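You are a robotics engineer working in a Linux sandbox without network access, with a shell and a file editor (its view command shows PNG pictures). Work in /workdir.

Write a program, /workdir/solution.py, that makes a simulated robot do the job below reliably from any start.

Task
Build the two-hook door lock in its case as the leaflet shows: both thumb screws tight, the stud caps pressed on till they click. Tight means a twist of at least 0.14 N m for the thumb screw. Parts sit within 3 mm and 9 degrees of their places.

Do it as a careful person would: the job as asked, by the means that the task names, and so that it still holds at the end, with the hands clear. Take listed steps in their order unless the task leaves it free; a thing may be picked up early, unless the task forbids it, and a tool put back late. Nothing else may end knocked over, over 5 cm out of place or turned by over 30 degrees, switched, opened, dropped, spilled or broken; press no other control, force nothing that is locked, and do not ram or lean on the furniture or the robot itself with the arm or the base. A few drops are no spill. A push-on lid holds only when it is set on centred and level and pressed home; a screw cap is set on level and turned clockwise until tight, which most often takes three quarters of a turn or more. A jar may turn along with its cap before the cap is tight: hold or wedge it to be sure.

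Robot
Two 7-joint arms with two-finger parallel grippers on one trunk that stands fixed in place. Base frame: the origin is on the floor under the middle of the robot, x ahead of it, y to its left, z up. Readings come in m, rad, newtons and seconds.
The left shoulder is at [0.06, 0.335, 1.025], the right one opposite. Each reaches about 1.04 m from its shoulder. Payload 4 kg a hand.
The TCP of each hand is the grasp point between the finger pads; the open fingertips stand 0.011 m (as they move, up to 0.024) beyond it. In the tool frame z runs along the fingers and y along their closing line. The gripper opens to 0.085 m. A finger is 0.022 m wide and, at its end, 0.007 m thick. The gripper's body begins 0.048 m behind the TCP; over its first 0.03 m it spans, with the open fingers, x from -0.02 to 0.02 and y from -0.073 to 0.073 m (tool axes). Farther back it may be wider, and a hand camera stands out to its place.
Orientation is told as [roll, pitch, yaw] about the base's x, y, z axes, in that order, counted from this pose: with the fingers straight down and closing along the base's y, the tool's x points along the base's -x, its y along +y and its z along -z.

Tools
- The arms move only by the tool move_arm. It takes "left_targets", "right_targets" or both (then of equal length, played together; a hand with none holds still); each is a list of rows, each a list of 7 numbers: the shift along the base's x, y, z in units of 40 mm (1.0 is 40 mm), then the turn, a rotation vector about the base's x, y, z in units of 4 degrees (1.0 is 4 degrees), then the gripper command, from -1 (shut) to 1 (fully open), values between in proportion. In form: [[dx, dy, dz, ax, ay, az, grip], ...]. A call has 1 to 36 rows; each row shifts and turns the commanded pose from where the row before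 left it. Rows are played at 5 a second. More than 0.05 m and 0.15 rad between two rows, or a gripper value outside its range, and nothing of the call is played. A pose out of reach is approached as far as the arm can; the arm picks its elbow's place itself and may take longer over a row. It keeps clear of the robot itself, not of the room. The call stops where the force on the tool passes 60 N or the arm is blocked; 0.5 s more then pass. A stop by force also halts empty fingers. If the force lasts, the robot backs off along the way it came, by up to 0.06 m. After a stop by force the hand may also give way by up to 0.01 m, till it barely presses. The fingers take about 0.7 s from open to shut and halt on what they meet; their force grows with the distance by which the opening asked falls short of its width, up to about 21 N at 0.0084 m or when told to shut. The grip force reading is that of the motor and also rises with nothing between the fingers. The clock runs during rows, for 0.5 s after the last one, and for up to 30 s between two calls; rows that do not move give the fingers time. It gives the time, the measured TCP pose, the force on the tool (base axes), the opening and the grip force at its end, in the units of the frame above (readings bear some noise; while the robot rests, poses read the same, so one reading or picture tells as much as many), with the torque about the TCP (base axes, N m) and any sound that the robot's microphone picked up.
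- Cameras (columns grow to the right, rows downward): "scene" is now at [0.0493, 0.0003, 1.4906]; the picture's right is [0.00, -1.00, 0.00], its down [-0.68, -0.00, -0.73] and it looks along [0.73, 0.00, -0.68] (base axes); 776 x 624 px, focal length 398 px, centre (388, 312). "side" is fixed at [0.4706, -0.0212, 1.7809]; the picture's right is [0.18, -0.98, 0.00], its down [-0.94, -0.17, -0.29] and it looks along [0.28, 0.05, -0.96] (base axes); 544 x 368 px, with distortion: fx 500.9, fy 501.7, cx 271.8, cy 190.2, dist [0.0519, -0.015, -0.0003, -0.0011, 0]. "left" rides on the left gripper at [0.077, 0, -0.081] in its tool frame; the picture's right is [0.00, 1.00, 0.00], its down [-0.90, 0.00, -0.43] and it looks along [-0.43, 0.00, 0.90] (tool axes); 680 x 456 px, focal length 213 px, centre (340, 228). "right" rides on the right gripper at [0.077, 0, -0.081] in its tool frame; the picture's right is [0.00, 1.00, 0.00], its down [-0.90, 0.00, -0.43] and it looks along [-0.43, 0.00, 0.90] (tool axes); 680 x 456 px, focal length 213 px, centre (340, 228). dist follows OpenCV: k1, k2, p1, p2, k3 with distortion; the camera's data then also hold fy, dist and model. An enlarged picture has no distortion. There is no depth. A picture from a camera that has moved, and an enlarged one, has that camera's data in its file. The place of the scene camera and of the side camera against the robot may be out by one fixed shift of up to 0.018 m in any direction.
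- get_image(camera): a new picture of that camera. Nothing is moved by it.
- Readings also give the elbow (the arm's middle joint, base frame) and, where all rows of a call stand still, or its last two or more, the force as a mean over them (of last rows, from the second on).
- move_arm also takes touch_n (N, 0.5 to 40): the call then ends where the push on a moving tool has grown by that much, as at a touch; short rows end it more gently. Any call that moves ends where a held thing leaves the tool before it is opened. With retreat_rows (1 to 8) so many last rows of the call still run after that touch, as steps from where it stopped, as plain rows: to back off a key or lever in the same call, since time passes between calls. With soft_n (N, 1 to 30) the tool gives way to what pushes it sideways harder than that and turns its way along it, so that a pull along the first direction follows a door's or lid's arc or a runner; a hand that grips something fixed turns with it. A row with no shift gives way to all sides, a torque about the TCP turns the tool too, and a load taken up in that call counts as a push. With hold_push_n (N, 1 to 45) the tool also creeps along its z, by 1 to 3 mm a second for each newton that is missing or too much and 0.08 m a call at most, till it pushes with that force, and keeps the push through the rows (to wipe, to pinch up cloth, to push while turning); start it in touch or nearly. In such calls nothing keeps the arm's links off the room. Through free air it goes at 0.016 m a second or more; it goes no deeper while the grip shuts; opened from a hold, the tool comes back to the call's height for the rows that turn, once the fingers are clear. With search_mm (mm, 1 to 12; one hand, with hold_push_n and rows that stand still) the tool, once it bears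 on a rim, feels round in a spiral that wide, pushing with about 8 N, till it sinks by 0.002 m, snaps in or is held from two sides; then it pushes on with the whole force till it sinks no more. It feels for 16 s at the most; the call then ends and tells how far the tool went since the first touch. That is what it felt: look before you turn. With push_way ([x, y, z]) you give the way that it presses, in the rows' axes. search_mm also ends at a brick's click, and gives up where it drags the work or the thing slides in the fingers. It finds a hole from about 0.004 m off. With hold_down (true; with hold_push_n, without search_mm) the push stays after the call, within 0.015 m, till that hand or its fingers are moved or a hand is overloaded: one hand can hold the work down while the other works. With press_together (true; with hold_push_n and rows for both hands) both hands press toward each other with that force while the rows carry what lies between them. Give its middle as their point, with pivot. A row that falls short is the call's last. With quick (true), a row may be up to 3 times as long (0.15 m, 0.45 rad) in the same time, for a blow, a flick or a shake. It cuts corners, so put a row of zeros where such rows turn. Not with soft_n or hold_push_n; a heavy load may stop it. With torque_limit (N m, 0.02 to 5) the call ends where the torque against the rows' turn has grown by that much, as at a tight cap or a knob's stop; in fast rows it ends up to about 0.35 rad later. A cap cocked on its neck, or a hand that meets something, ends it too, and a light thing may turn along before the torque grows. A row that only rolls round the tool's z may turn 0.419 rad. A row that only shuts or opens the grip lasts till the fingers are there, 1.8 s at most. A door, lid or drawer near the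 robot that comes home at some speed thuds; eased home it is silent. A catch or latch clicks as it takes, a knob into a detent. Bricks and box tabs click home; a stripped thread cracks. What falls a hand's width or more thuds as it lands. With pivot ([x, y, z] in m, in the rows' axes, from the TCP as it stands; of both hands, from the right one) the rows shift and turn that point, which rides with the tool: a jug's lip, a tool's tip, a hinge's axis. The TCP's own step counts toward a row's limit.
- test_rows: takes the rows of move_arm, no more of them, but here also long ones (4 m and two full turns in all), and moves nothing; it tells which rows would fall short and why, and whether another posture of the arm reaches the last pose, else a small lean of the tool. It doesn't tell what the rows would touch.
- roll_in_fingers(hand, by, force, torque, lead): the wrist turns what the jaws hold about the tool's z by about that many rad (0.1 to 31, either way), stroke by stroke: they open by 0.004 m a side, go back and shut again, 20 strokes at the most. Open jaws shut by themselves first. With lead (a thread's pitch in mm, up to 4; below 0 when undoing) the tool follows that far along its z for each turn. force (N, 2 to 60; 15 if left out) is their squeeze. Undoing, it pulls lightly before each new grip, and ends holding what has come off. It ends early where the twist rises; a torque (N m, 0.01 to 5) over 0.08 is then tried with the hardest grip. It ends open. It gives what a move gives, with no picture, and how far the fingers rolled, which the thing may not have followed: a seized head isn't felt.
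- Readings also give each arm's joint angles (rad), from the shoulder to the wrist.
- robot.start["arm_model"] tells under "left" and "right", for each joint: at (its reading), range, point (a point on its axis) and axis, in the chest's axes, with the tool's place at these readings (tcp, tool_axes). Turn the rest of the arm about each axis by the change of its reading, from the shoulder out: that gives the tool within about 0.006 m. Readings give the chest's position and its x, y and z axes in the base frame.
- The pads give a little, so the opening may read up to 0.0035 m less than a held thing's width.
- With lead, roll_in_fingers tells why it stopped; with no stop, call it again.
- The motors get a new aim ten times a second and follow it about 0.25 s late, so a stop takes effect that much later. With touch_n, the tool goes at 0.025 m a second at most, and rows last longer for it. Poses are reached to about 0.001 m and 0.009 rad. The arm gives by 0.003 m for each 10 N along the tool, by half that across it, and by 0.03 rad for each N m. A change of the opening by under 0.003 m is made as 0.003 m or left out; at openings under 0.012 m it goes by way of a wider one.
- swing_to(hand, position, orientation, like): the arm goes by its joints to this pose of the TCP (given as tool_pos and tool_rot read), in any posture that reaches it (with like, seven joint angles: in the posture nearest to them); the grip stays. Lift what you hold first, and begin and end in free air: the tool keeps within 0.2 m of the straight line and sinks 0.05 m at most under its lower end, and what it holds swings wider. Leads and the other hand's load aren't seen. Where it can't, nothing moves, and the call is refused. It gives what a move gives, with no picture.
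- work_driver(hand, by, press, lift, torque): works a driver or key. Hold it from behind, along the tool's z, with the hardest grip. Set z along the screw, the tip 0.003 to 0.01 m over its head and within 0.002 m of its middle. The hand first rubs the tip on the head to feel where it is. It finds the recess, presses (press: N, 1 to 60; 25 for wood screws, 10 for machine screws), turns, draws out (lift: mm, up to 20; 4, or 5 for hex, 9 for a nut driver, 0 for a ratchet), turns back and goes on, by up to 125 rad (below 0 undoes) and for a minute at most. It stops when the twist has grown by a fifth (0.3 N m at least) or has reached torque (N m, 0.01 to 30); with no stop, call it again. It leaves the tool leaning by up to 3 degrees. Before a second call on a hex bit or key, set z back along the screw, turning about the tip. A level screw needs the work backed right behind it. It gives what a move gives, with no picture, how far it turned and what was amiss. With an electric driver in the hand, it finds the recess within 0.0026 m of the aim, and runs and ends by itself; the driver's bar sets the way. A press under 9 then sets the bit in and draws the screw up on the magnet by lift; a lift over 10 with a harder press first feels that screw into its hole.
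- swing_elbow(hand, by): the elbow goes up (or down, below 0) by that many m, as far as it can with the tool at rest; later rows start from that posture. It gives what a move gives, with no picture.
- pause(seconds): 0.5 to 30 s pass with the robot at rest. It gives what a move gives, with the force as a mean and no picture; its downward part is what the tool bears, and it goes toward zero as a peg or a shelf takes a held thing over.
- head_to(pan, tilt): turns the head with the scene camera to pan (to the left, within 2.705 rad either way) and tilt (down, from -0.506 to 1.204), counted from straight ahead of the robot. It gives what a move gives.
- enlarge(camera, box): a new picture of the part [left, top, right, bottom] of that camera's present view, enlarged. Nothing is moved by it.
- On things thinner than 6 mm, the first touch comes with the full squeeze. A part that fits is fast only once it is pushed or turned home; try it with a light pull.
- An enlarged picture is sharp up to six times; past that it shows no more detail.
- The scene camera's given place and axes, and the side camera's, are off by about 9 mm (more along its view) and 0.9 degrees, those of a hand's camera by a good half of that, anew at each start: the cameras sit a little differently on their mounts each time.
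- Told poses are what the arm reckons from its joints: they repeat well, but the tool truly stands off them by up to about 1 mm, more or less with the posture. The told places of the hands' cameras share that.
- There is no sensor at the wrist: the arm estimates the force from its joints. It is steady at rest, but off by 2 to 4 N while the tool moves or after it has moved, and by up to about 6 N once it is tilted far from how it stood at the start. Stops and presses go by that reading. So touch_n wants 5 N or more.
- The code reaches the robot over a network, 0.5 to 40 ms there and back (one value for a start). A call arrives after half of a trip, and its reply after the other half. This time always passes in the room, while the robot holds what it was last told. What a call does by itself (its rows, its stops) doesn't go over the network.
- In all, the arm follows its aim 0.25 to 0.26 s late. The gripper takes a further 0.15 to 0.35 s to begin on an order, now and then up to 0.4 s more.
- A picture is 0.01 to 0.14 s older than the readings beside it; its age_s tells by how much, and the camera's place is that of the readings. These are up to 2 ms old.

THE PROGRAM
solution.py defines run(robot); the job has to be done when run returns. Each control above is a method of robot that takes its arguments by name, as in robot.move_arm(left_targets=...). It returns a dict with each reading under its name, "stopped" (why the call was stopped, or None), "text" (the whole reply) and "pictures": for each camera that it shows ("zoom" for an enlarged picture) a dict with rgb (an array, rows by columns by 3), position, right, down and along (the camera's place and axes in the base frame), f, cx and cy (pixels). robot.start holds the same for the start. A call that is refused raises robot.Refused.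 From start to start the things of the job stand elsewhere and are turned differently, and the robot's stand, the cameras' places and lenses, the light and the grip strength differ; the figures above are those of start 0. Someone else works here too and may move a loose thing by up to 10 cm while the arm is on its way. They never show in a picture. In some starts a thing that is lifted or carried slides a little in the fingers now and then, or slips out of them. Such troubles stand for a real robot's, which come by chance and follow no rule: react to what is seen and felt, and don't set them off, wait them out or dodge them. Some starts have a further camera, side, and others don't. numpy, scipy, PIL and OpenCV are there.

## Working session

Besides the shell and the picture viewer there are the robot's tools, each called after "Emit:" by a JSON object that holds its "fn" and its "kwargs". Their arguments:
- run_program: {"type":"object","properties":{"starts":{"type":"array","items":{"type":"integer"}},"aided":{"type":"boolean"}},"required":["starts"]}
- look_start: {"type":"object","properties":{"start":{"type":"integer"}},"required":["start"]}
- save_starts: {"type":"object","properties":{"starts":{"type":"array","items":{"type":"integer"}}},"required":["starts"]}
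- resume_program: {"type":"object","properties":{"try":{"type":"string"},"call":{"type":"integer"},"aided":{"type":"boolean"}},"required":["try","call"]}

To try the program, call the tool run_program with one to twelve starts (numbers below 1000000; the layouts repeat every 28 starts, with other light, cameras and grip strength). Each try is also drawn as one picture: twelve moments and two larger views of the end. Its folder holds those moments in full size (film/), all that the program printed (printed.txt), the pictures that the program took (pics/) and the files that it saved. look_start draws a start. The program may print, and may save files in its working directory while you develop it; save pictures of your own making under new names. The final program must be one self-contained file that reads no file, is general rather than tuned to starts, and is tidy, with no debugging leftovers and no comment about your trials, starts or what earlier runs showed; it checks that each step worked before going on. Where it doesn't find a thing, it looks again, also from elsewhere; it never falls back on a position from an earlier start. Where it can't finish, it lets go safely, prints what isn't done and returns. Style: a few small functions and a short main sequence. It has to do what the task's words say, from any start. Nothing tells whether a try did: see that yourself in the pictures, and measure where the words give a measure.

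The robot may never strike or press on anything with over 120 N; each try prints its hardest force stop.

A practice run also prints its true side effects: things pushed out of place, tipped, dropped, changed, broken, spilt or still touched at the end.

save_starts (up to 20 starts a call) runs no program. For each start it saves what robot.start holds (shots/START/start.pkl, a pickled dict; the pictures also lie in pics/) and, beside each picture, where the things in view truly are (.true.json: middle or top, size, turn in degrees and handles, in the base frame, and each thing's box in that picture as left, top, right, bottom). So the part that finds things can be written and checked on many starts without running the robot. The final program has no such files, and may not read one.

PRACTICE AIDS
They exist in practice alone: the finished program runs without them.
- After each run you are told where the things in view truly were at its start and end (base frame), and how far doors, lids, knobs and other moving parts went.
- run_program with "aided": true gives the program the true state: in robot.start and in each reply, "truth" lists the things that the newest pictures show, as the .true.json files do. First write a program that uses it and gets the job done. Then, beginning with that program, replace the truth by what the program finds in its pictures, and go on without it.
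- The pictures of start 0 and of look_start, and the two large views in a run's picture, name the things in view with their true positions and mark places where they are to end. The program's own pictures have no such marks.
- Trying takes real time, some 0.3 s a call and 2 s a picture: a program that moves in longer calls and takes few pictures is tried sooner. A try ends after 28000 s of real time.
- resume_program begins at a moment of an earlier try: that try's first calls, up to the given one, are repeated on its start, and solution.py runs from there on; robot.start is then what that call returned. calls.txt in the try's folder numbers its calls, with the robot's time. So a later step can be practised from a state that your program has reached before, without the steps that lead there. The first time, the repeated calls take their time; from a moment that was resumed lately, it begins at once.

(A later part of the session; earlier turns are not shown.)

Emit:
{"fn": "run_program", "kwargs": {"starts": [60,85,86,87,89,90,91,92,93,94,97,98], "aided": true}}

```text
start 60: the program ran to its end; ended at 1698 s after 1100 calls; force stops 0; side effects: none; picture: runs/029_start60/film.png
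truly, at the start (base frame, m): lock case middle [0.7, -0.1, 0.754], turned -90.0 degrees; lock hook middle [0.588, 0.063, 0.748], turned 135.0 degrees; guide block middle [0.517, 0.165, 0.748], turned 35.0 degrees; lock hook middle [0.678, 0.316, 0.748], turned 7.0 degrees; guide block middle [0.62, -0.141, 0.748], turned 143.0 degrees; drive hub middle [0.524, 0.303, 0.748], turned 79.0 degrees; strike plunger middle [0.601, 0.137, 0.745], turned -144.0 degrees; detent block middle [0.766, -0.077, 0.747], turned -89.0 degrees; drive bar middle [0.698, 0.14, 0.753], turned -89.0 degrees; faceplate middle [0.558, -0.154, 0.749], turned 90.0 degrees; lock cover middle [0.775, 0.14, 0.764], turned -89.0 degrees; square spindle middle [0.785, -0.405, 0.765], turned -90.0 degrees; backplate middle [0.695, -0.318, 0.744], turned -96.0 degrees; key cylinder middle [0.845, -0.411, 0.751], turned 9.0 degrees; thumb lever middle [0.689, -0.46, 0.748], turned -144.0 degrees; pull handle middle [0.591, -0.476, 0.761], turned -68.0 degrees
truly, at the end (base frame, m): lock case middle [0.632, -0.03, 0.754], turned 94.0 degrees; lock hook middle [0.552, 0.174, 0.748], turned 150.0 degrees; guide block middle [0.729, -0.139, 0.748], turned 60.0 degrees; lock hook middle [0.678, 0.316, 0.748], turned 7.0 degrees; guide block middle [0.613, -0.063, 0.755], turned 94.0 degrees; drive hub middle [0.55, 0.282, 0.745], turned 179.0 degrees; strike plunger middle [0.654, -0.058, 0.748], turned 94.0 degrees; detent block middle [0.642, 0.0, 0.75], turned -86.0 degrees; drive bar middle [0.698, 0.14, 0.753], turned -89.0 degrees; faceplate middle [0.558, -0.154, 0.749], turned 90.0 degrees; lock cover middle [0.775, 0.14, 0.764], turned -89.0 degrees; square spindle middle [0.785, -0.405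, 0.765], turned -90.0 degrees; backplate middle [0.695, -0.318, 0.744], turned -96.0 degrees; key cylinder middle [0.845, -0.411, 0.751], turned 9.0 degrees; thumb lever middle [0.689, -0.46, 0.748], turned -144.0 degrees; pull handle middle [0.591, -0.476, 0.761], turned -68.0 degrees
Trouble: the case slipped out of the fingers.
Trouble: the case slipped out of the fingers.
Trouble: the case slipped out of the fingers.
Trouble: the plunger slipped out of the fingers.
Trouble: staged drop.
Trouble: the detent slipped out of the fingers.
Trouble: the part slipped out of the fingers.
Trouble: staged drop.
Trouble: the hub slipped out of the fingers.
Trouble: something is in the way of the hub.
Trouble: the hub could not be taken as it lay.
Trouble: the hub could not be taken as it lay.
Trouble: the hub could not be taken as it lay.
Trouble: the hub could not be taken as it lay.

start 85: the program ran to its end; ended at 1753 s after 1066 calls; force stops 0; side effects: none; picture: runs/029_start85/film.png
truly, at the start (base frame, m): lock case middle [0.689, -0.089, 0.754], turned -86.0 degrees; lock hook middle [0.532, 0.236, 0.748], turned 54.0 degrees; guide block middle [0.808, 0.047, 0.748], turned 85.0 degrees; lock hook middle [0.645, 0.084, 0.748], turned 36.0 degrees; guide block middle [0.6, 0.009, 0.748], turned -9.0 degrees; drive hub middle [0.721, 0.093, 0.748], turned -179.0 degrees; strike plunger middle [0.673, 0.375, 0.745], turned 137.0 degrees; detent block middle [0.646, 0.204, 0.747], turned 115.0 degrees; drive bar middle [0.707, 0.23, 0.753], turned -88.0 degrees; faceplate middle [0.524, -0.097, 0.749], turned -99.0 degrees; lock cover middle [0.784, 0.232, 0.764], turned -88.0 degrees; square spindle middle [0.785, -0.355, 0.765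], turned -90.0 degrees; backplate middle [0.754, -0.459, 0.744], turned -1.0 degrees; key cylinder middle [0.779, -0.034, 0.751], turned 39.0 degrees; thumb lever middle [0.552, -0.352, 0.748], turned 51.0 degrees; pull handle middle [0.644, -0.321, 0.761], turned -84.0 degrees
truly, at the end (base frame, m): lock case middle [0.551, 0.05, 0.754], turned 90.0 degrees; lock hook middle [0.532, 0.236, 0.748], turned 54.0 degrees; guide block middle [0.808, 0.047, 0.748], turned 85.0 degrees; lock hook middle [0.645, 0.084, 0.748], turned 36.0 degrees; guide block middle [0.527, -0.033, 0.752], turned 146.0 degrees; drive hub middle [0.721, 0.093, 0.748], turned -179.0 degrees; strike plunger middle [0.673, 0.375, 0.745], turned 137.0 degrees; detent block middle [0.562, 0.078, 0.75], turned -91.0 degrees; drive bar middle [0.707, 0.23, 0.753], turned -88.0 degrees; faceplate middle [0.586, -0.359, 0.749], turned 90.0 degrees; lock cover middle [0.784, 0.232, 0.764], turned -88.0 degrees; square spindle middle [0.785, -0.355, 0.765], turned -90.0 degrees; backplate middle [0.754, -0.459, 0.744], turned -1.0 degrees; key cylinder middle [0.779, -0.034, 0.751], turned 39.0 degrees; thumb lever middle [0.552, -0.352, 0.748], turned 51.0 degrees; pull handle middle [0.644, -0.321, 0.761], turned -84.0 degrees
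Trouble: the faceplate is not as it was.
Trouble: staged drop.
Trouble: the part slipped out of the fingers.
Trouble: the case could not be taken as it lay.
Trouble: staged drop.
Trouble: staged drop.
Trouble: the guide could not be taken as it lay.
Trouble: the guide could not be taken as it lay.
Trouble: the fingers did not close on the guide.

start 86: the program ran to its end; ended at 1310 s after 876 calls; force stops 0; side effects: none; picture: runs/029_start86/film.png
truly, at the start (base frame, m): lock case middle [0.7, -0.15, 0.754], turned -90.0 degrees; lock hook middle [0.631, 0.23, 0.748], turned -171.0 degrees; guide block middle [0.638, -0.017, 0.748], turned -42.0 degrees; lock hook middle [0.629, 0.071, 0.748], turned -172.0 degrees; guide block middle [0.633, -0.227, 0.748], turned 59.0 degrees; drive hub middle [0.607, -0.143, 0.748], turned 50.0 degrees; strike plunger middle [0.542, 0.061, 0.745], turned -98.0 degrees; detent block middle [0.6, -0.09, 0.747], turned 154.0 degrees; drive bar middle [0.698, 0.105, 0.753], turned -101.0 degrees; faceplate middle [0.536, -0.126, 0.749], turned -91.0 degrees; lock cover middle [0.753, 0.201, 0.761], turned -88.0 degrees; square spindle middle [0.785, -0.455, 0.765], turned -90.0 degrees; backplate middle [0.724, -0.392, 0.744], turned -86.0 degrees; key cylinder middle [0.827, -0.531, 0.751], turned -129.0 degrees; thumb lever middle [0.547, -0.327, 0.748], turned 70.0 degrees; pull handle middle [0.595, -0.399, 0.761], turned -85.0 degrees
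truly, at the end (base frame, m): lock case middle [0.702, -0.15, 0.754], turned 90.0 degrees; lock hook middle [0.719, -0.087, 0.751], turned 91.0 degrees; guide block middle [0.638, -0.017, 0.748], turned -42.0 degrees; lock hook middle [0.719, -0.203, 0.751], turned 91.0 degrees; guide block middle [0.614, -0.223, 0.744], turned 60.0 degrees; drive hub middle [0.702, -0.15, 0.751], turned 90.0 degrees; strike plunger middle [0.542, 0.061, 0.745], turned -98.0 degrees; detent block middle [0.55, 0.13, 0.747], turned -118.0 degrees; drive bar middle [0.691, -0.15, 0.755], turned 90.0 degrees; faceplate middle [0.536, -0.126, 0.749], turned -91.0 degrees; lock cover middle [0.753, 0.201, 0.761], turned -88.0 degrees; square spindle middle [0.785, -0.455, 0.765], turned -90.0 degrees; backplate middle [0.724, -0.392, 0.744], turned -86.0 degrees; key cylinder middle [0.827, -0.531, 0.751], turned -129.0 degrees; thumb lever middle [0.547, -0.327, 0.748], turned 70.0 degrees; pull handle middle [0.595, -0.399, 0.761], turned -85.0 degrees
Trouble: the case slipped out of the fingers.
Trouble: the case could not be taken as it lay.
Trouble: the part slipped out of the fingers.
Trouble: the case slipped out of the fingers.
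Trouble: staged drop.
Trouble: the part slipped out of the fingers.
Trouble: staged drop.
Trouble: staged drop.
Trouble: the hook slipped out of the fingers.
Trouble: staged drop.
Trouble: the bar slipped out of the fingers.
Trouble: the bar slipped out of the fingers.

start 87: the program ran to its end; ended at 1753 s after 1325 calls; force stops 0; side effects: none; picture: runs/029_start87/film.png
truly, at the start (base frame, m): lock case middle [0.718, 0.086, 0.754], turned -83.0 degrees; lock hook middle [0.617, -0.013, 0.748], turned 6.0 degrees; guide block middle [0.563, 0.454, 0.748], turned -103.0 degrees; lock hook middle [0.598, 0.379, 0.748], turned 93.0 degrees; guide block middle [0.609, 0.216, 0.748], turned 11.0 degrees; drive hub middle [0.798, 0.183, 0.748], turned -37.0 degrees; strike plunger middle [0.636, 0.169, 0.745], turned 57.0 degrees; detent block middle [0.523, 0.253, 0.747], turned -108.0 degrees; drive bar middle [0.692, 0.329, 0.753], turned -86.0 degrees; faceplate middle [0.527, 0.062, 0.749], turned -94.0 degrees; lock cover middle [0.84, 0.362, 0.762], turned -32.0 degrees; square spindle middle [0.785, -0.255, 0.765], turned -90.0 degrees; backplate middle [0.693, -0.172, 0.744], turned 79.0 degrees; key cylinder middle [0.578, -0.242, 0.751], turned -153.0 degrees; thumb lever middle [0.608, -0.299, 0.748], turned 78.0 degrees; pull handle middle [0.764, -0.373, 0.761], turned -91.0 degrees
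truly, at the end (base frame, m): lock case middle [0.6, 0.001, 0.754], turned 100.0 degrees; lock hook middle [0.725, 0.143, 0.748], turned -180.0 degrees; guide block middle [0.563, 0.454, 0.748], turned -103.0 degrees; lock hook middle [0.627, -0.048, 0.751], turned 100.0 degrees; guide block middle [0.609, 0.216, 0.748], turned 11.0 degrees; drive hub middle [0.751, 0.114, 0.75], turned 51.0 degrees; strike plunger middle [0.636, 0.169, 0.745], turned 57.0 degrees; detent block middle [0.523, 0.253, 0.747], turned -108.0 degrees; drive bar middle [0.692, 0.329, 0.753], turned -86.0 degrees; faceplate middle [0.527, 0.062, 0.749], turned -94.0 degrees; lock cover middle [0.84, 0.362, 0.762], turned -32.0 degrees; square spindle middle [0.785, -0.255, 0.765], turned -90.0 degrees; backplate middle [0.693, -0.172, 0.744], turned 79.0 degrees; key cylinder middle [0.578, -0.242, 0.751], turned -153.0 degrees; thumb lever middle [0.608, -0.299, 0.748], turned 78.0 degrees; pull handle middle [0.764, -0.373, 0.761], turned -91.0 degrees
Trouble: staged drop.
Trouble: the fingers did not close on the hook.
Trouble: staged drop.
Trouble: the hub was not found.
Trouble: the hub was not found.
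Trouble: the hub was not found.
Trouble: the hub was not found.
Trouble: the hub was not found.

start 89: the program ran to its end; ended at 1219 s after 720 calls; force stops 0; side effects: none; picture: runs/029_start89/film.png
truly, at the start (base frame, m): lock case middle [0.717, 0.036, 0.754], turned 41.0 degrees; lock hook middle [0.631, 0.209, 0.748], turned 124.0 degrees; guide block middle [0.882, 0.26, 0.748], turned -117.0 degrees; lock hook middle [0.62, 0.299, 0.748], turned -5.0 degrees; guide block middle [0.65, 0.417, 0.748], turned -162.0 degrees; drive hub middle [0.573, 0.424, 0.748], turned 117.0 degrees; strike plunger middle [0.687, 0.45, 0.745], turned -169.0 degrees; detent block middle [0.748, 0.229, 0.747], turned 178.0 degrees; drive bar middle [0.704, 0.308, 0.753], turned -81.0 degrees; faceplate middle [0.552, 0.032, 0.749], turned -89.0 degrees; lock cover middle [0.766, 0.407, 0.762], turned -97.0 degrees; square spindle middle [0.785, -0.255, 0.765], turned -90.0 degrees; backplate middle [0.597, -0.384, 0.744], turned -91.0 degrees; key cylinder middle [0.728, -0.109, 0.751], turned 45.0 degrees; thumb lever middle [0.507, -0.04, 0.748], turned 87.0 degrees; pull handle middle [0.516, -0.219, 0.761], turned 84.0 degrees
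truly, at the end (base frame, m): lock case middle [0.581, 0.06, 0.754], turned 110.0 degrees; lock hook middle [0.632, 0.209, 0.748], turned 125.0 degrees; guide block middle [0.882, 0.26, 0.748], turned -117.0 degrees; lock hook middle [0.62, 0.299, 0.748], turned -5.0 degrees; guide block middle [0.65, 0.417, 0.748], turned -162.0 degrees; drive hub middle [0.573, 0.424, 0.748], turned 117.0 degrees; strike plunger middle [0.687, 0.45, 0.745], turned -169.0 degrees; detent block middle [0.748, 0.229, 0.747], turned 178.0 degrees; drive bar middle [0.704, 0.308, 0.753], turned -81.0 degrees; faceplate middle [0.596, 0.065, 0.752], turned 110.0 degrees; lock cover middle [0.579, 0.06, 0.775], turned 110.0 degrees; square spindle middle [0.785, -0.255, 0.765], turned -90.0 degrees; backplate middle [0.577, 0.059, 0.768], turned -70.0 degrees; key cylinder middle [0.728, -0.109, 0.751], turned 45.0 degrees; thumb lever middle [0.506, -0.04, 0.748], turned 92.0 degrees; pull handle middle [0.516, -0.219, 0.761], turned 84.0 degrees
Trouble: staged drop.
Trouble: staged drop.
Trouble: the cover slipped out of the fingers.
Trouble: staged drop.
Trouble: staged drop.
Trouble: staged drop.
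Trouble: the backplate slipped out of the fingers.

start 90: the program ran to its end; ended at 1334 s after 846 calls; force stops 0; side effects: none; picture: runs/029_start90/film.png
truly, at the start (base frame, m): lock case middle [0.694, -0.2, 0.754], turned -88.0 degrees; lock hook middle [0.784, -0.113, 0.748], turned 10.0 degrees; guide block middle [0.644, 0.2, 0.748], turned 106.0 degrees; lock hook middle [0.538, 0.111, 0.748], turned 13.0 degrees; guide block middle [0.497, -0.052, 0.748], turned -93.0 degrees; drive hub middle [0.531, 0.202, 0.748], turned 76.0 degrees; strike plunger middle [0.605, -0.127, 0.745], turned 145.0 degrees; detent block middle [0.565, 0.265, 0.747], turned -32.0 degrees; drive bar middle [0.683, 0.094, 0.753], turned -99.0 degrees; faceplate middle [0.547, -0.156, 0.749], turned -88.0 degrees; lock cover middle [0.759, 0.082, 0.764], turned -99.0 degrees; square spindle middle [0.785, -0.455, 0.765], turned -90.0 degrees; backplate middle [0.719, -0.43, 0.744], turned -96.0 degrees; key cylinder middle [0.633, -0.308, 0.751], turned 171.0 degrees; thumb lever middle [0.867, -0.428, 0.748], turned 109.0 degrees; pull handle middle [0.654, -0.523, 0.761], turned -84.0 degrees
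truly, at the end (base frame, m): lock case middle [0.691, -0.202, 0.754], turned -90.0 degrees; lock hook middle [0.788, -0.095, 0.748], turned -15.0 degrees; guide block middle [0.644, 0.2, 0.748], turned 106.0 degrees; lock hook middle [0.538, 0.111, 0.748], turned 13.0 degrees; guide block middle [0.497, -0.052, 0.748], turned -93.0 degrees; drive hub middle [0.531, 0.202, 0.748], turned 76.0 degrees; strike plunger middle [0.605, -0.127, 0.745], turned 145.0 degrees; detent block middle [0.565, 0.265, 0.747], turned -32.0 degrees; drive bar middle [0.685, 0.095, 0.753], turned -99.0 degrees; faceplate middle [0.547, -0.156, 0.749], turned -88.0 degrees; lock cover middle [0.693, -0.202, 0.775], turned -90.0 degrees; square spindle middle [0.785, -0.455, 0.765], turned -90.0 degrees; backplate middle [0.719, -0.43, 0.744], turned -96.0 degrees; key cylinder middle [0.633, -0.308, 0.751], turned 171.0 degrees; thumb lever middle [0.867, -0.428, 0.748], turned 109.0 degrees; pull handle middle [0.654, -0.523, 0.761], turned -84.0 degrees
Trouble: staged drop.
Trouble: the cover is not as it was.
Trouble: the fingers did not close on the cover.
Trouble: the cover does not go in.
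Trouble: the cover does not go in.
Trouble: staged drop.

start 91: the program ran to its end; ended at 1719 s after 1015 calls; force stops 0; side effects: none; picture: runs/029_start91/film.png
truly, at the start (base frame, m): lock case middle [0.68, -0.121, 0.754], turned 89.0 degrees; lock hook middle [0.626, 0.11, 0.748], turned -65.0 degrees; guide block middle [0.544, 0.354, 0.748], turned 157.0 degrees; lock hook middle [0.78, -0.116, 0.748], turned -49.0 degrees; guide block middle [0.655, 0.269, 0.748], turned 156.0 degrees; drive hub middle [0.671, 0.041, 0.748], turned -17.0 degrees; strike plunger middle [0.534, 0.292, 0.745], turned 80.0 degrees; detent block middle [0.601, 0.013, 0.747], turned -123.0 degrees; drive bar middle [0.702, 0.16, 0.753], turned -91.0 degrees; faceplate middle [0.547, -0.1, 0.749], turned -90.0 degrees; lock cover middle [0.852, 0.252, 0.754], turned 149.0 degrees; square spindle middle [0.785, -0.405, 0.765], turned -90.0 degrees; backplate middle [0.712, -0.361, 0.744], turned -92.0 degrees; key cylinder middle [0.764, -0.234, 0.751], turned -80.0 degrees; thumb lever middle [0.903, -0.465, 0.748], turned -164.0 degrees; pull handle middle [0.67, -0.502, 0.761], turned -147.0 degrees
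truly, at the end (base frame, m): lock case middle [0.551, -0.069, 0.754], turned -80.0 degrees; lock hook middle [0.626, 0.11, 0.748], turned -65.0 degrees; guide block middle [0.544, 0.354, 0.748], turned 157.0 degrees; lock hook middle [0.78, -0.116, 0.748], turned -49.0 degrees; guide block middle [0.651, 0.26, 0.744], turned 156.0 degrees; drive hub middle [0.671, 0.041, 0.748], turned -17.0 degrees; strike plunger middle [0.534, 0.292, 0.745], turned 80.0 degrees; detent block middle [0.601, 0.013, 0.747], turned -123.0 degrees; drive bar middle [0.702, 0.16, 0.753], turned -91.0 degrees; faceplate middle [0.596, 0.242, 0.749], turned -120.0 degrees; lock cover middle [0.553, -0.069, 0.775], turned -80.0 degrees; square spindle middle [0.785, -0.405, 0.765], turned -90.0 degrees; backplate middle [0.556, -0.068, 0.768], turned -80.0 degrees; key cylinder middle [0.543, -0.039, 0.775], turned 100.0 degrees; thumb lever middle [0.903, -0.465, 0.748], turned -164.0 degrees; pull handle middle [0.569, -0.066, 0.794], turned -80.0 degrees
Trouble: the cover is not as it was.
Trouble: the cover slipped out of the fingers.
Trouble: staged drop.
Trouble: staged drop.
Trouble: the handle slipped out of the fingers.
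Trouble: staged drop.
Trouble: staged drop.
Trouble: staged drop.
Trouble: the cap could not be taken as it lay.
Trouble: the cap is not as it was.

start 92: the program ran to its end; ended at 1751 s after 1071 calls; force stops 0; side effects: none; picture: runs/029_start92/film.png
truly, at the start (base frame, m): lock case middle [0.688, -0.133, 0.754], turned -91.0 degrees; lock hook middle [0.501, 0.045, 0.748], turned 176.0 degrees; guide block middle [0.544, 0.1, 0.748], turned -140.0 degrees; lock hook middle [0.63, 0.093, 0.748], turned -61.0 degrees; guide block middle [0.733, 0.261, 0.748], turned 51.0 degrees; drive hub middle [0.616, -0.059, 0.748], turned 36.0 degrees; strike plunger middle [0.535, 0.236, 0.745], turned 64.0 degrees; detent block middle [0.617, 0.018, 0.747], turned -62.0 degrees; drive bar middle [0.704, 0.099, 0.753], turned -90.0 degrees; faceplate middle [0.558, -0.102, 0.749], turned -92.0 degrees; lock cover middle [0.847, 0.161, 0.76], turned -20.0 degrees; square spindle middle [0.785, -0.455, 0.765], turned -90.0 degrees; backplate middle [0.702, -0.35, 0.744], turned 71.0 degrees; key cylinder middle [0.622, -0.298, 0.751], turned 63.0 degrees; thumb lever middle [0.904, -0.427, 0.748], turned -112.0 degrees; pull handle middle [0.625, -0.497, 0.761], turned 172.0 degrees
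truly, at the end (base frame, m): lock case middle [0.671, -0.15, 0.754], turned 70.0 degrees; lock hook middle [0.501, 0.045, 0.748], turned 176.0 degrees; guide block middle [0.551, 0.1, 0.748], turned 119.0 degrees; lock hook middle [0.561, -0.328, 0.748], turned 30.0 degrees; guide block middle [0.733, 0.261, 0.748], turned 51.0 degrees; drive hub middle [0.616, -0.059, 0.748], turned 36.0 degrees; strike plunger middle [0.602, 0.048, 0.745], turned 138.0 degrees; detent block middle [0.617, 0.018, 0.747], turned -62.0 degrees; drive bar middle [0.704, 0.099, 0.753], turned -90.0 degrees; faceplate middle [0.558, -0.102, 0.749], turned -92.0 degrees; lock cover middle [0.669, -0.149, 0.775], turned 70.0 degrees; square spindle middle [0.785, -0.455, 0.765], turned -90.0 degrees; backplate middle [0.659, -0.382, 0.764], turned 40.0 degrees; key cylinder middle [0.622, -0.298, 0.751], turned 63.0 degrees; thumb lever middle [0.904, -0.427, 0.748], turned -112.0 degrees; pull handle middle [0.625, -0.497, 0.761], turned 172.0 degrees
Trouble: the cover is not as it was.
Trouble: staged drop.
Trouble: staged drop.
Trouble: staged drop.
Trouble: the backplate slipped out of the fingers.
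Trouble: the backplate could not be taken as it lay.
Trouble: the backplate was not found.

start 93: the program ran to its end; ended at 1467 s after 1147 calls; force stops 0; side effects: none; picture: runs/029_start93/film.png
truly, at the start (base frame, m): lock case middle [0.671, -0.056, 0.754], turned -88.0 degrees; lock hook middle [0.528, 0.205, 0.748], turned 35.0 degrees; guide block middle [0.621, 0.384, 0.748], turned 123.0 degrees; lock hook middle [0.517, 0.35, 0.748], turned 73.0 degrees; guide block middle [0.548, 0.279, 0.748], turned 129.0 degrees; drive hub middle [0.593, 0.291, 0.748], turned -59.0 degrees; strike plunger middle [0.671, 0.127, 0.745], turned -177.0 degrees; detent block middle [0.876, 0.216, 0.747], turned 146.0 degrees; drive bar middle [0.695, 0.251, 0.753], turned -89.0 degrees; faceplate middle [0.554, -0.055, 0.749], turned 65.0 degrees; lock cover middle [0.788, 0.021, 0.754], turned 85.0 degrees; square spindle middle [0.785, -0.355, 0.765], turned -90.0 degrees; backplate middle [0.688, -0.287, 0.744], turned -83.0 degrees; key cylinder middle [0.543, -0.408, 0.751], turned 97.0 degrees; thumb lever middle [0.553, -0.365, 0.748], turned 9.0 degrees; pull handle middle [0.62, -0.269, 0.761], turned -86.0 degrees
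truly, at the end (base frame, m): lock case middle [0.591, -0.02, 0.754], turned 90.0 degrees; lock hook middle [0.528, 0.205, 0.748], turned 35.0 degrees; guide block middle [0.621, 0.384, 0.748], turned 123.0 degrees; lock hook middle [0.517, 0.35, 0.748], turned 73.0 degrees; guide block middle [0.548, 0.279, 0.748], turned 129.0 degrees; drive hub middle [0.591, -0.02, 0.751], turned 90.0 degrees; strike plunger middle [0.671, 0.127, 0.745], turned -177.0 degrees; detent block middle [0.876, 0.216, 0.747], turned 146.0 degrees; drive bar middle [0.695, 0.251, 0.753], turned -89.0 degrees; faceplate middle [0.72, -0.435, 0.749], turned 180.0 degrees; lock cover middle [0.589, -0.02, 0.775], turned 90.0 degrees; square spindle middle [0.589, -0.011, 0.794], turned 180.0 degrees; backplate middle [0.587, -0.02, 0.768], turned 90.0 degrees; key cylinder middle [0.543, -0.408, 0.751], turned 97.0 degrees; thumb lever middle [0.553, -0.365, 0.748], turned 9.0 degrees; pull handle middle [0.62, -0.269, 0.761], turned -86.0 degrees
Trouble: the hub is not as it was.
Trouble: the fingers did not close on the backplate.
Trouble: staged drop.
Trouble: the spindle was not found.
Trouble: the spindle was not found.
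Trouble: the spindle was not found.
Trouble: the spindle was not found.
Trouble: the spindle was not found.

start 94: the program ran to its end; ended at 1521 s after 1217 calls; force stops 0; side effects: none; picture: runs/029_start94/film.png
truly, at the start (base frame, m): lock case middle [0.715, -0.127, 0.754], turned -100.0 degrees; lock hook middle [0.635, 0.064, 0.748], turned -21.0 degrees; guide block middle [0.673, 0.338, 0.748], turned 51.0 degrees; lock hook middle [0.602, 0.17, 0.748], turned -55.0 degrees; guide block middle [0.663, 0.305, 0.748], turned -17.0 degrees; drive hub middle [0.614, 0.25, 0.748], turned 167.0 degrees; strike plunger middle [0.713, 0.042, 0.745], turned 180.0 degrees; detent block middle [0.519, 0.335, 0.747], turned -142.0 degrees; drive bar middle [0.695, 0.159, 0.753], turned -90.0 degrees; faceplate middle [0.529, -0.056, 0.749], turned -88.0 degrees; lock cover middle [0.772, 0.159, 0.764], turned -90.0 degrees; square spindle middle [0.785, -0.405, 0.765], turned -90.0 degrees; backplate middle [0.645, -0.353, 0.744], turned -97.0 degrees; key cylinder middle [0.551, -0.496, 0.751], turned -42.0 degrees; thumb lever middle [0.554, -0.274, 0.748], turned -30.0 degrees; pull handle middle [0.618, -0.182, 0.761], turned -87.0 degrees
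truly, at the end (base frame, m): lock case middle [0.55, -0.07, 0.754], turned -90.0 degrees; lock hook middle [0.635, 0.064, 0.748], turned -21.0 degrees; guide block middle [0.673, 0.338, 0.748], turned 51.0 degrees; lock hook middle [0.601, 0.169, 0.748], turned -56.0 degrees; guide block middle [0.663, 0.305, 0.748], turned -17.0 degrees; drive hub middle [0.55, -0.07, 0.751], turned -90.0 degrees; strike plunger middle [0.713, 0.042, 0.745], turned 180.0 degrees; detent block middle [0.519, 0.335, 0.747], turned -142.0 degrees; drive bar middle [0.695, 0.159, 0.753], turned -90.0 degrees; faceplate middle [0.597, -0.442, 0.749], turned -60.0 degrees; lock cover middle [0.552, -0.07, 0.775], turned -90.0 degrees; square spindle middle [0.504, -0.071, 0.746], turned -180.0 degrees; backplate middle [0.556, -0.07, 0.768], turned -90.0 degrees; key cylinder middle [0.551, -0.496, 0.751], turned -42.0 degrees; thumb lever middle [0.554, -0.274, 0.748], turned -30.0 degrees; pull handle middle [0.618, -0.182, 0.761], turned -87.0 degrees
Trouble: staged drop.
Trouble: staged drop.
Trouble: the spindle was not found.
Trouble: the spindle was not found.
Trouble: the spindle was not found.
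Trouble: the spindle was not found.
Trouble: the spindle was not found.

start 97: the program ran to its end; ended at 1753 s after 1172 calls; force stops 0; side effects: none; picture: runs/029_start97/film.png
truly, at the start (base frame, m): lock case middle [0.688, -0.06, 0.754], turned 109.0 degrees; lock hook middle [0.881, 0.208, 0.748], turned -90.0 degrees; guide block middle [0.628, 0.163, 0.748], turned -43.0 degrees; lock hook middle [0.533, 0.375, 0.748], turned 168.0 degrees; guide block middle [0.612, 0.342, 0.748], turned -18.0 degrees; drive hub middle [0.502, 0.103, 0.748], turned -179.0 degrees; strike plunger middle [0.594, 0.25, 0.745], turned -79.0 degrees; detent block middle [0.616, 0.302, 0.747], turned 25.0 degrees; drive bar middle [0.698, 0.205, 0.753], turned -90.0 degrees; faceplate middle [0.569, -0.002, 0.749], turned -95.0 degrees; lock cover middle [0.775, 0.205, 0.764], turned -90.0 degrees; square spindle middle [0.785, -0.355, 0.765], turned -90.0 degrees; backplate middle [0.699, -0.311, 0.744], turned -93.0 degrees; key cylinder middle [0.595, -0.357, 0.751], turned 159.0 degrees; thumb lever middle [0.612, -0.24, 0.748], turned -65.0 degrees; pull handle middle [0.588, -0.477, 0.761], turned -156.0 degrees
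truly, at the end (base frame, m): lock case middle [0.621, -0.008, 0.754], turned 90.0 degrees; lock hook middle [0.881, 0.208, 0.748], turned -90.0 degrees; guide block middle [0.628, 0.163, 0.748], turned -43.0 degrees; lock hook middle [0.728, -0.122, 0.748], turned -30.0 degrees; guide block middle [0.612, 0.342, 0.748], turned -18.0 degrees; drive hub middle [0.625, -0.008, 0.759], turned 90.0 degrees; strike plunger middle [0.594, 0.25, 0.745], turned -79.0 degrees; detent block middle [0.616, 0.302, 0.747], turned 25.0 degrees; drive bar middle [0.61, -0.009, 0.751], turned -89.0 degrees; faceplate middle [0.637, -0.009, 0.752], turned 90.0 degrees; lock cover middle [0.775, 0.205, 0.764], turned -90.0 degrees; square spindle middle [0.785, -0.355, 0.765], turned -90.0 degrees; backplate middle [0.699, -0.311, 0.744], turned -93.0 degrees; key cylinder middle [0.595, -0.357, 0.751], turned 159.0 degrees; thumb lever middle [0.612, -0.24, 0.748], turned -65.0 degrees; pull handle middle [0.588, -0.477, 0.761], turned -156.0 degrees
Trouble: staged drop.
Trouble: staged drop.
Trouble: staged drop.
Trouble: staged drop.
Trouble: staged drop.
Trouble: move_arm was refused: row 2 steps farther than a row can; nothing moved.
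Trouble: the hook does not go in.
Trouble: move_arm was refused: row 2 steps farther than a row can; nothing moved.
Trouble: the hook does not go in.

start 98: the program ran to its end; ended at 1416 s after 869 calls; force stops 0; side effects: none; picture: runs/029_start98/film.png
truly, at the start (base frame, m): lock case middle [0.676, -0.07, 0.754], turned -93.0 degrees; lock hook middle [0.558, 0.042, 0.748], turned -9.0 degrees; guide block middle [0.663, 0.118, 0.748], turned 34.0 degrees; lock hook middle [0.586, 0.275, 0.748], turned -151.0 degrees; guide block middle [0.512, 0.272, 0.748], turned -159.0 degrees; drive hub middle [0.526, 0.203, 0.748], turned 81.0 degrees; strike plunger middle [0.572, 0.383, 0.745], turned -139.0 degrees; detent block middle [0.528, 0.347, 0.747], turned -23.0 degrees; drive bar middle [0.698, 0.205, 0.753], turned -90.0 degrees; faceplate middle [0.553, -0.137, 0.749], turned -95.0 degrees; lock cover middle [0.775, 0.205, 0.764], turned -90.0 degrees; square spindle middle [0.785, -0.355, 0.765], turned -90.0 degrees; backplate middle [0.707, -0.315, 0.744], turned -95.0 degrees; key cylinder middle [0.568, -0.4, 0.751], turned -135.0 degrees; thumb lever middle [0.789, -0.053, 0.748], turned 31.0 degrees; pull handle middle [0.616, -0.411, 0.761], turned -88.0 degrees
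truly, at the end (base frame, m): lock case middle [0.63, -0.04, 0.754], turned 80.0 degrees; lock hook middle [0.558, 0.042, 0.748], turned -9.0 degrees; guide block middle [0.663, 0.118, 0.748], turned 34.0 degrees; lock hook middle [0.586, 0.275, 0.748], turned -151.0 degrees; guide block middle [0.512, 0.272, 0.748], turned -159.0 degrees; drive hub middle [0.526, 0.203, 0.748], turned 81.0 degrees; strike plunger middle [0.572, 0.383, 0.745], turned -139.0 degrees; detent block middle [0.528, 0.347, 0.747], turned -23.0 degrees; drive bar middle [0.698, 0.205, 0.753], turned -90.0 degrees; faceplate middle [0.553, -0.137, 0.749], turned -95.0 degrees; lock cover middle [0.627, -0.04, 0.775], turned 80.0 degrees; square spindle middle [0.785, -0.355, 0.765], turned -90.0 degrees; backplate middle [0.707, -0.315, 0.744], turned -95.0 degrees; key cylinder middle [0.568, -0.4, 0.751], turned -135.0 degrees; thumb lever middle [0.789, -0.053, 0.748], turned 31.0 degrees; pull handle middle [0.616, -0.411, 0.761], turned -88.0 degrees
Trouble: the screw slipped out of the fingers.
Trouble: staged drop.
Trouble: the screw is not as it was.
Trouble: the screw slipped out of the fingers.
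Trouble: staged drop.
Trouble: the screw slipped out of the fingers.
```

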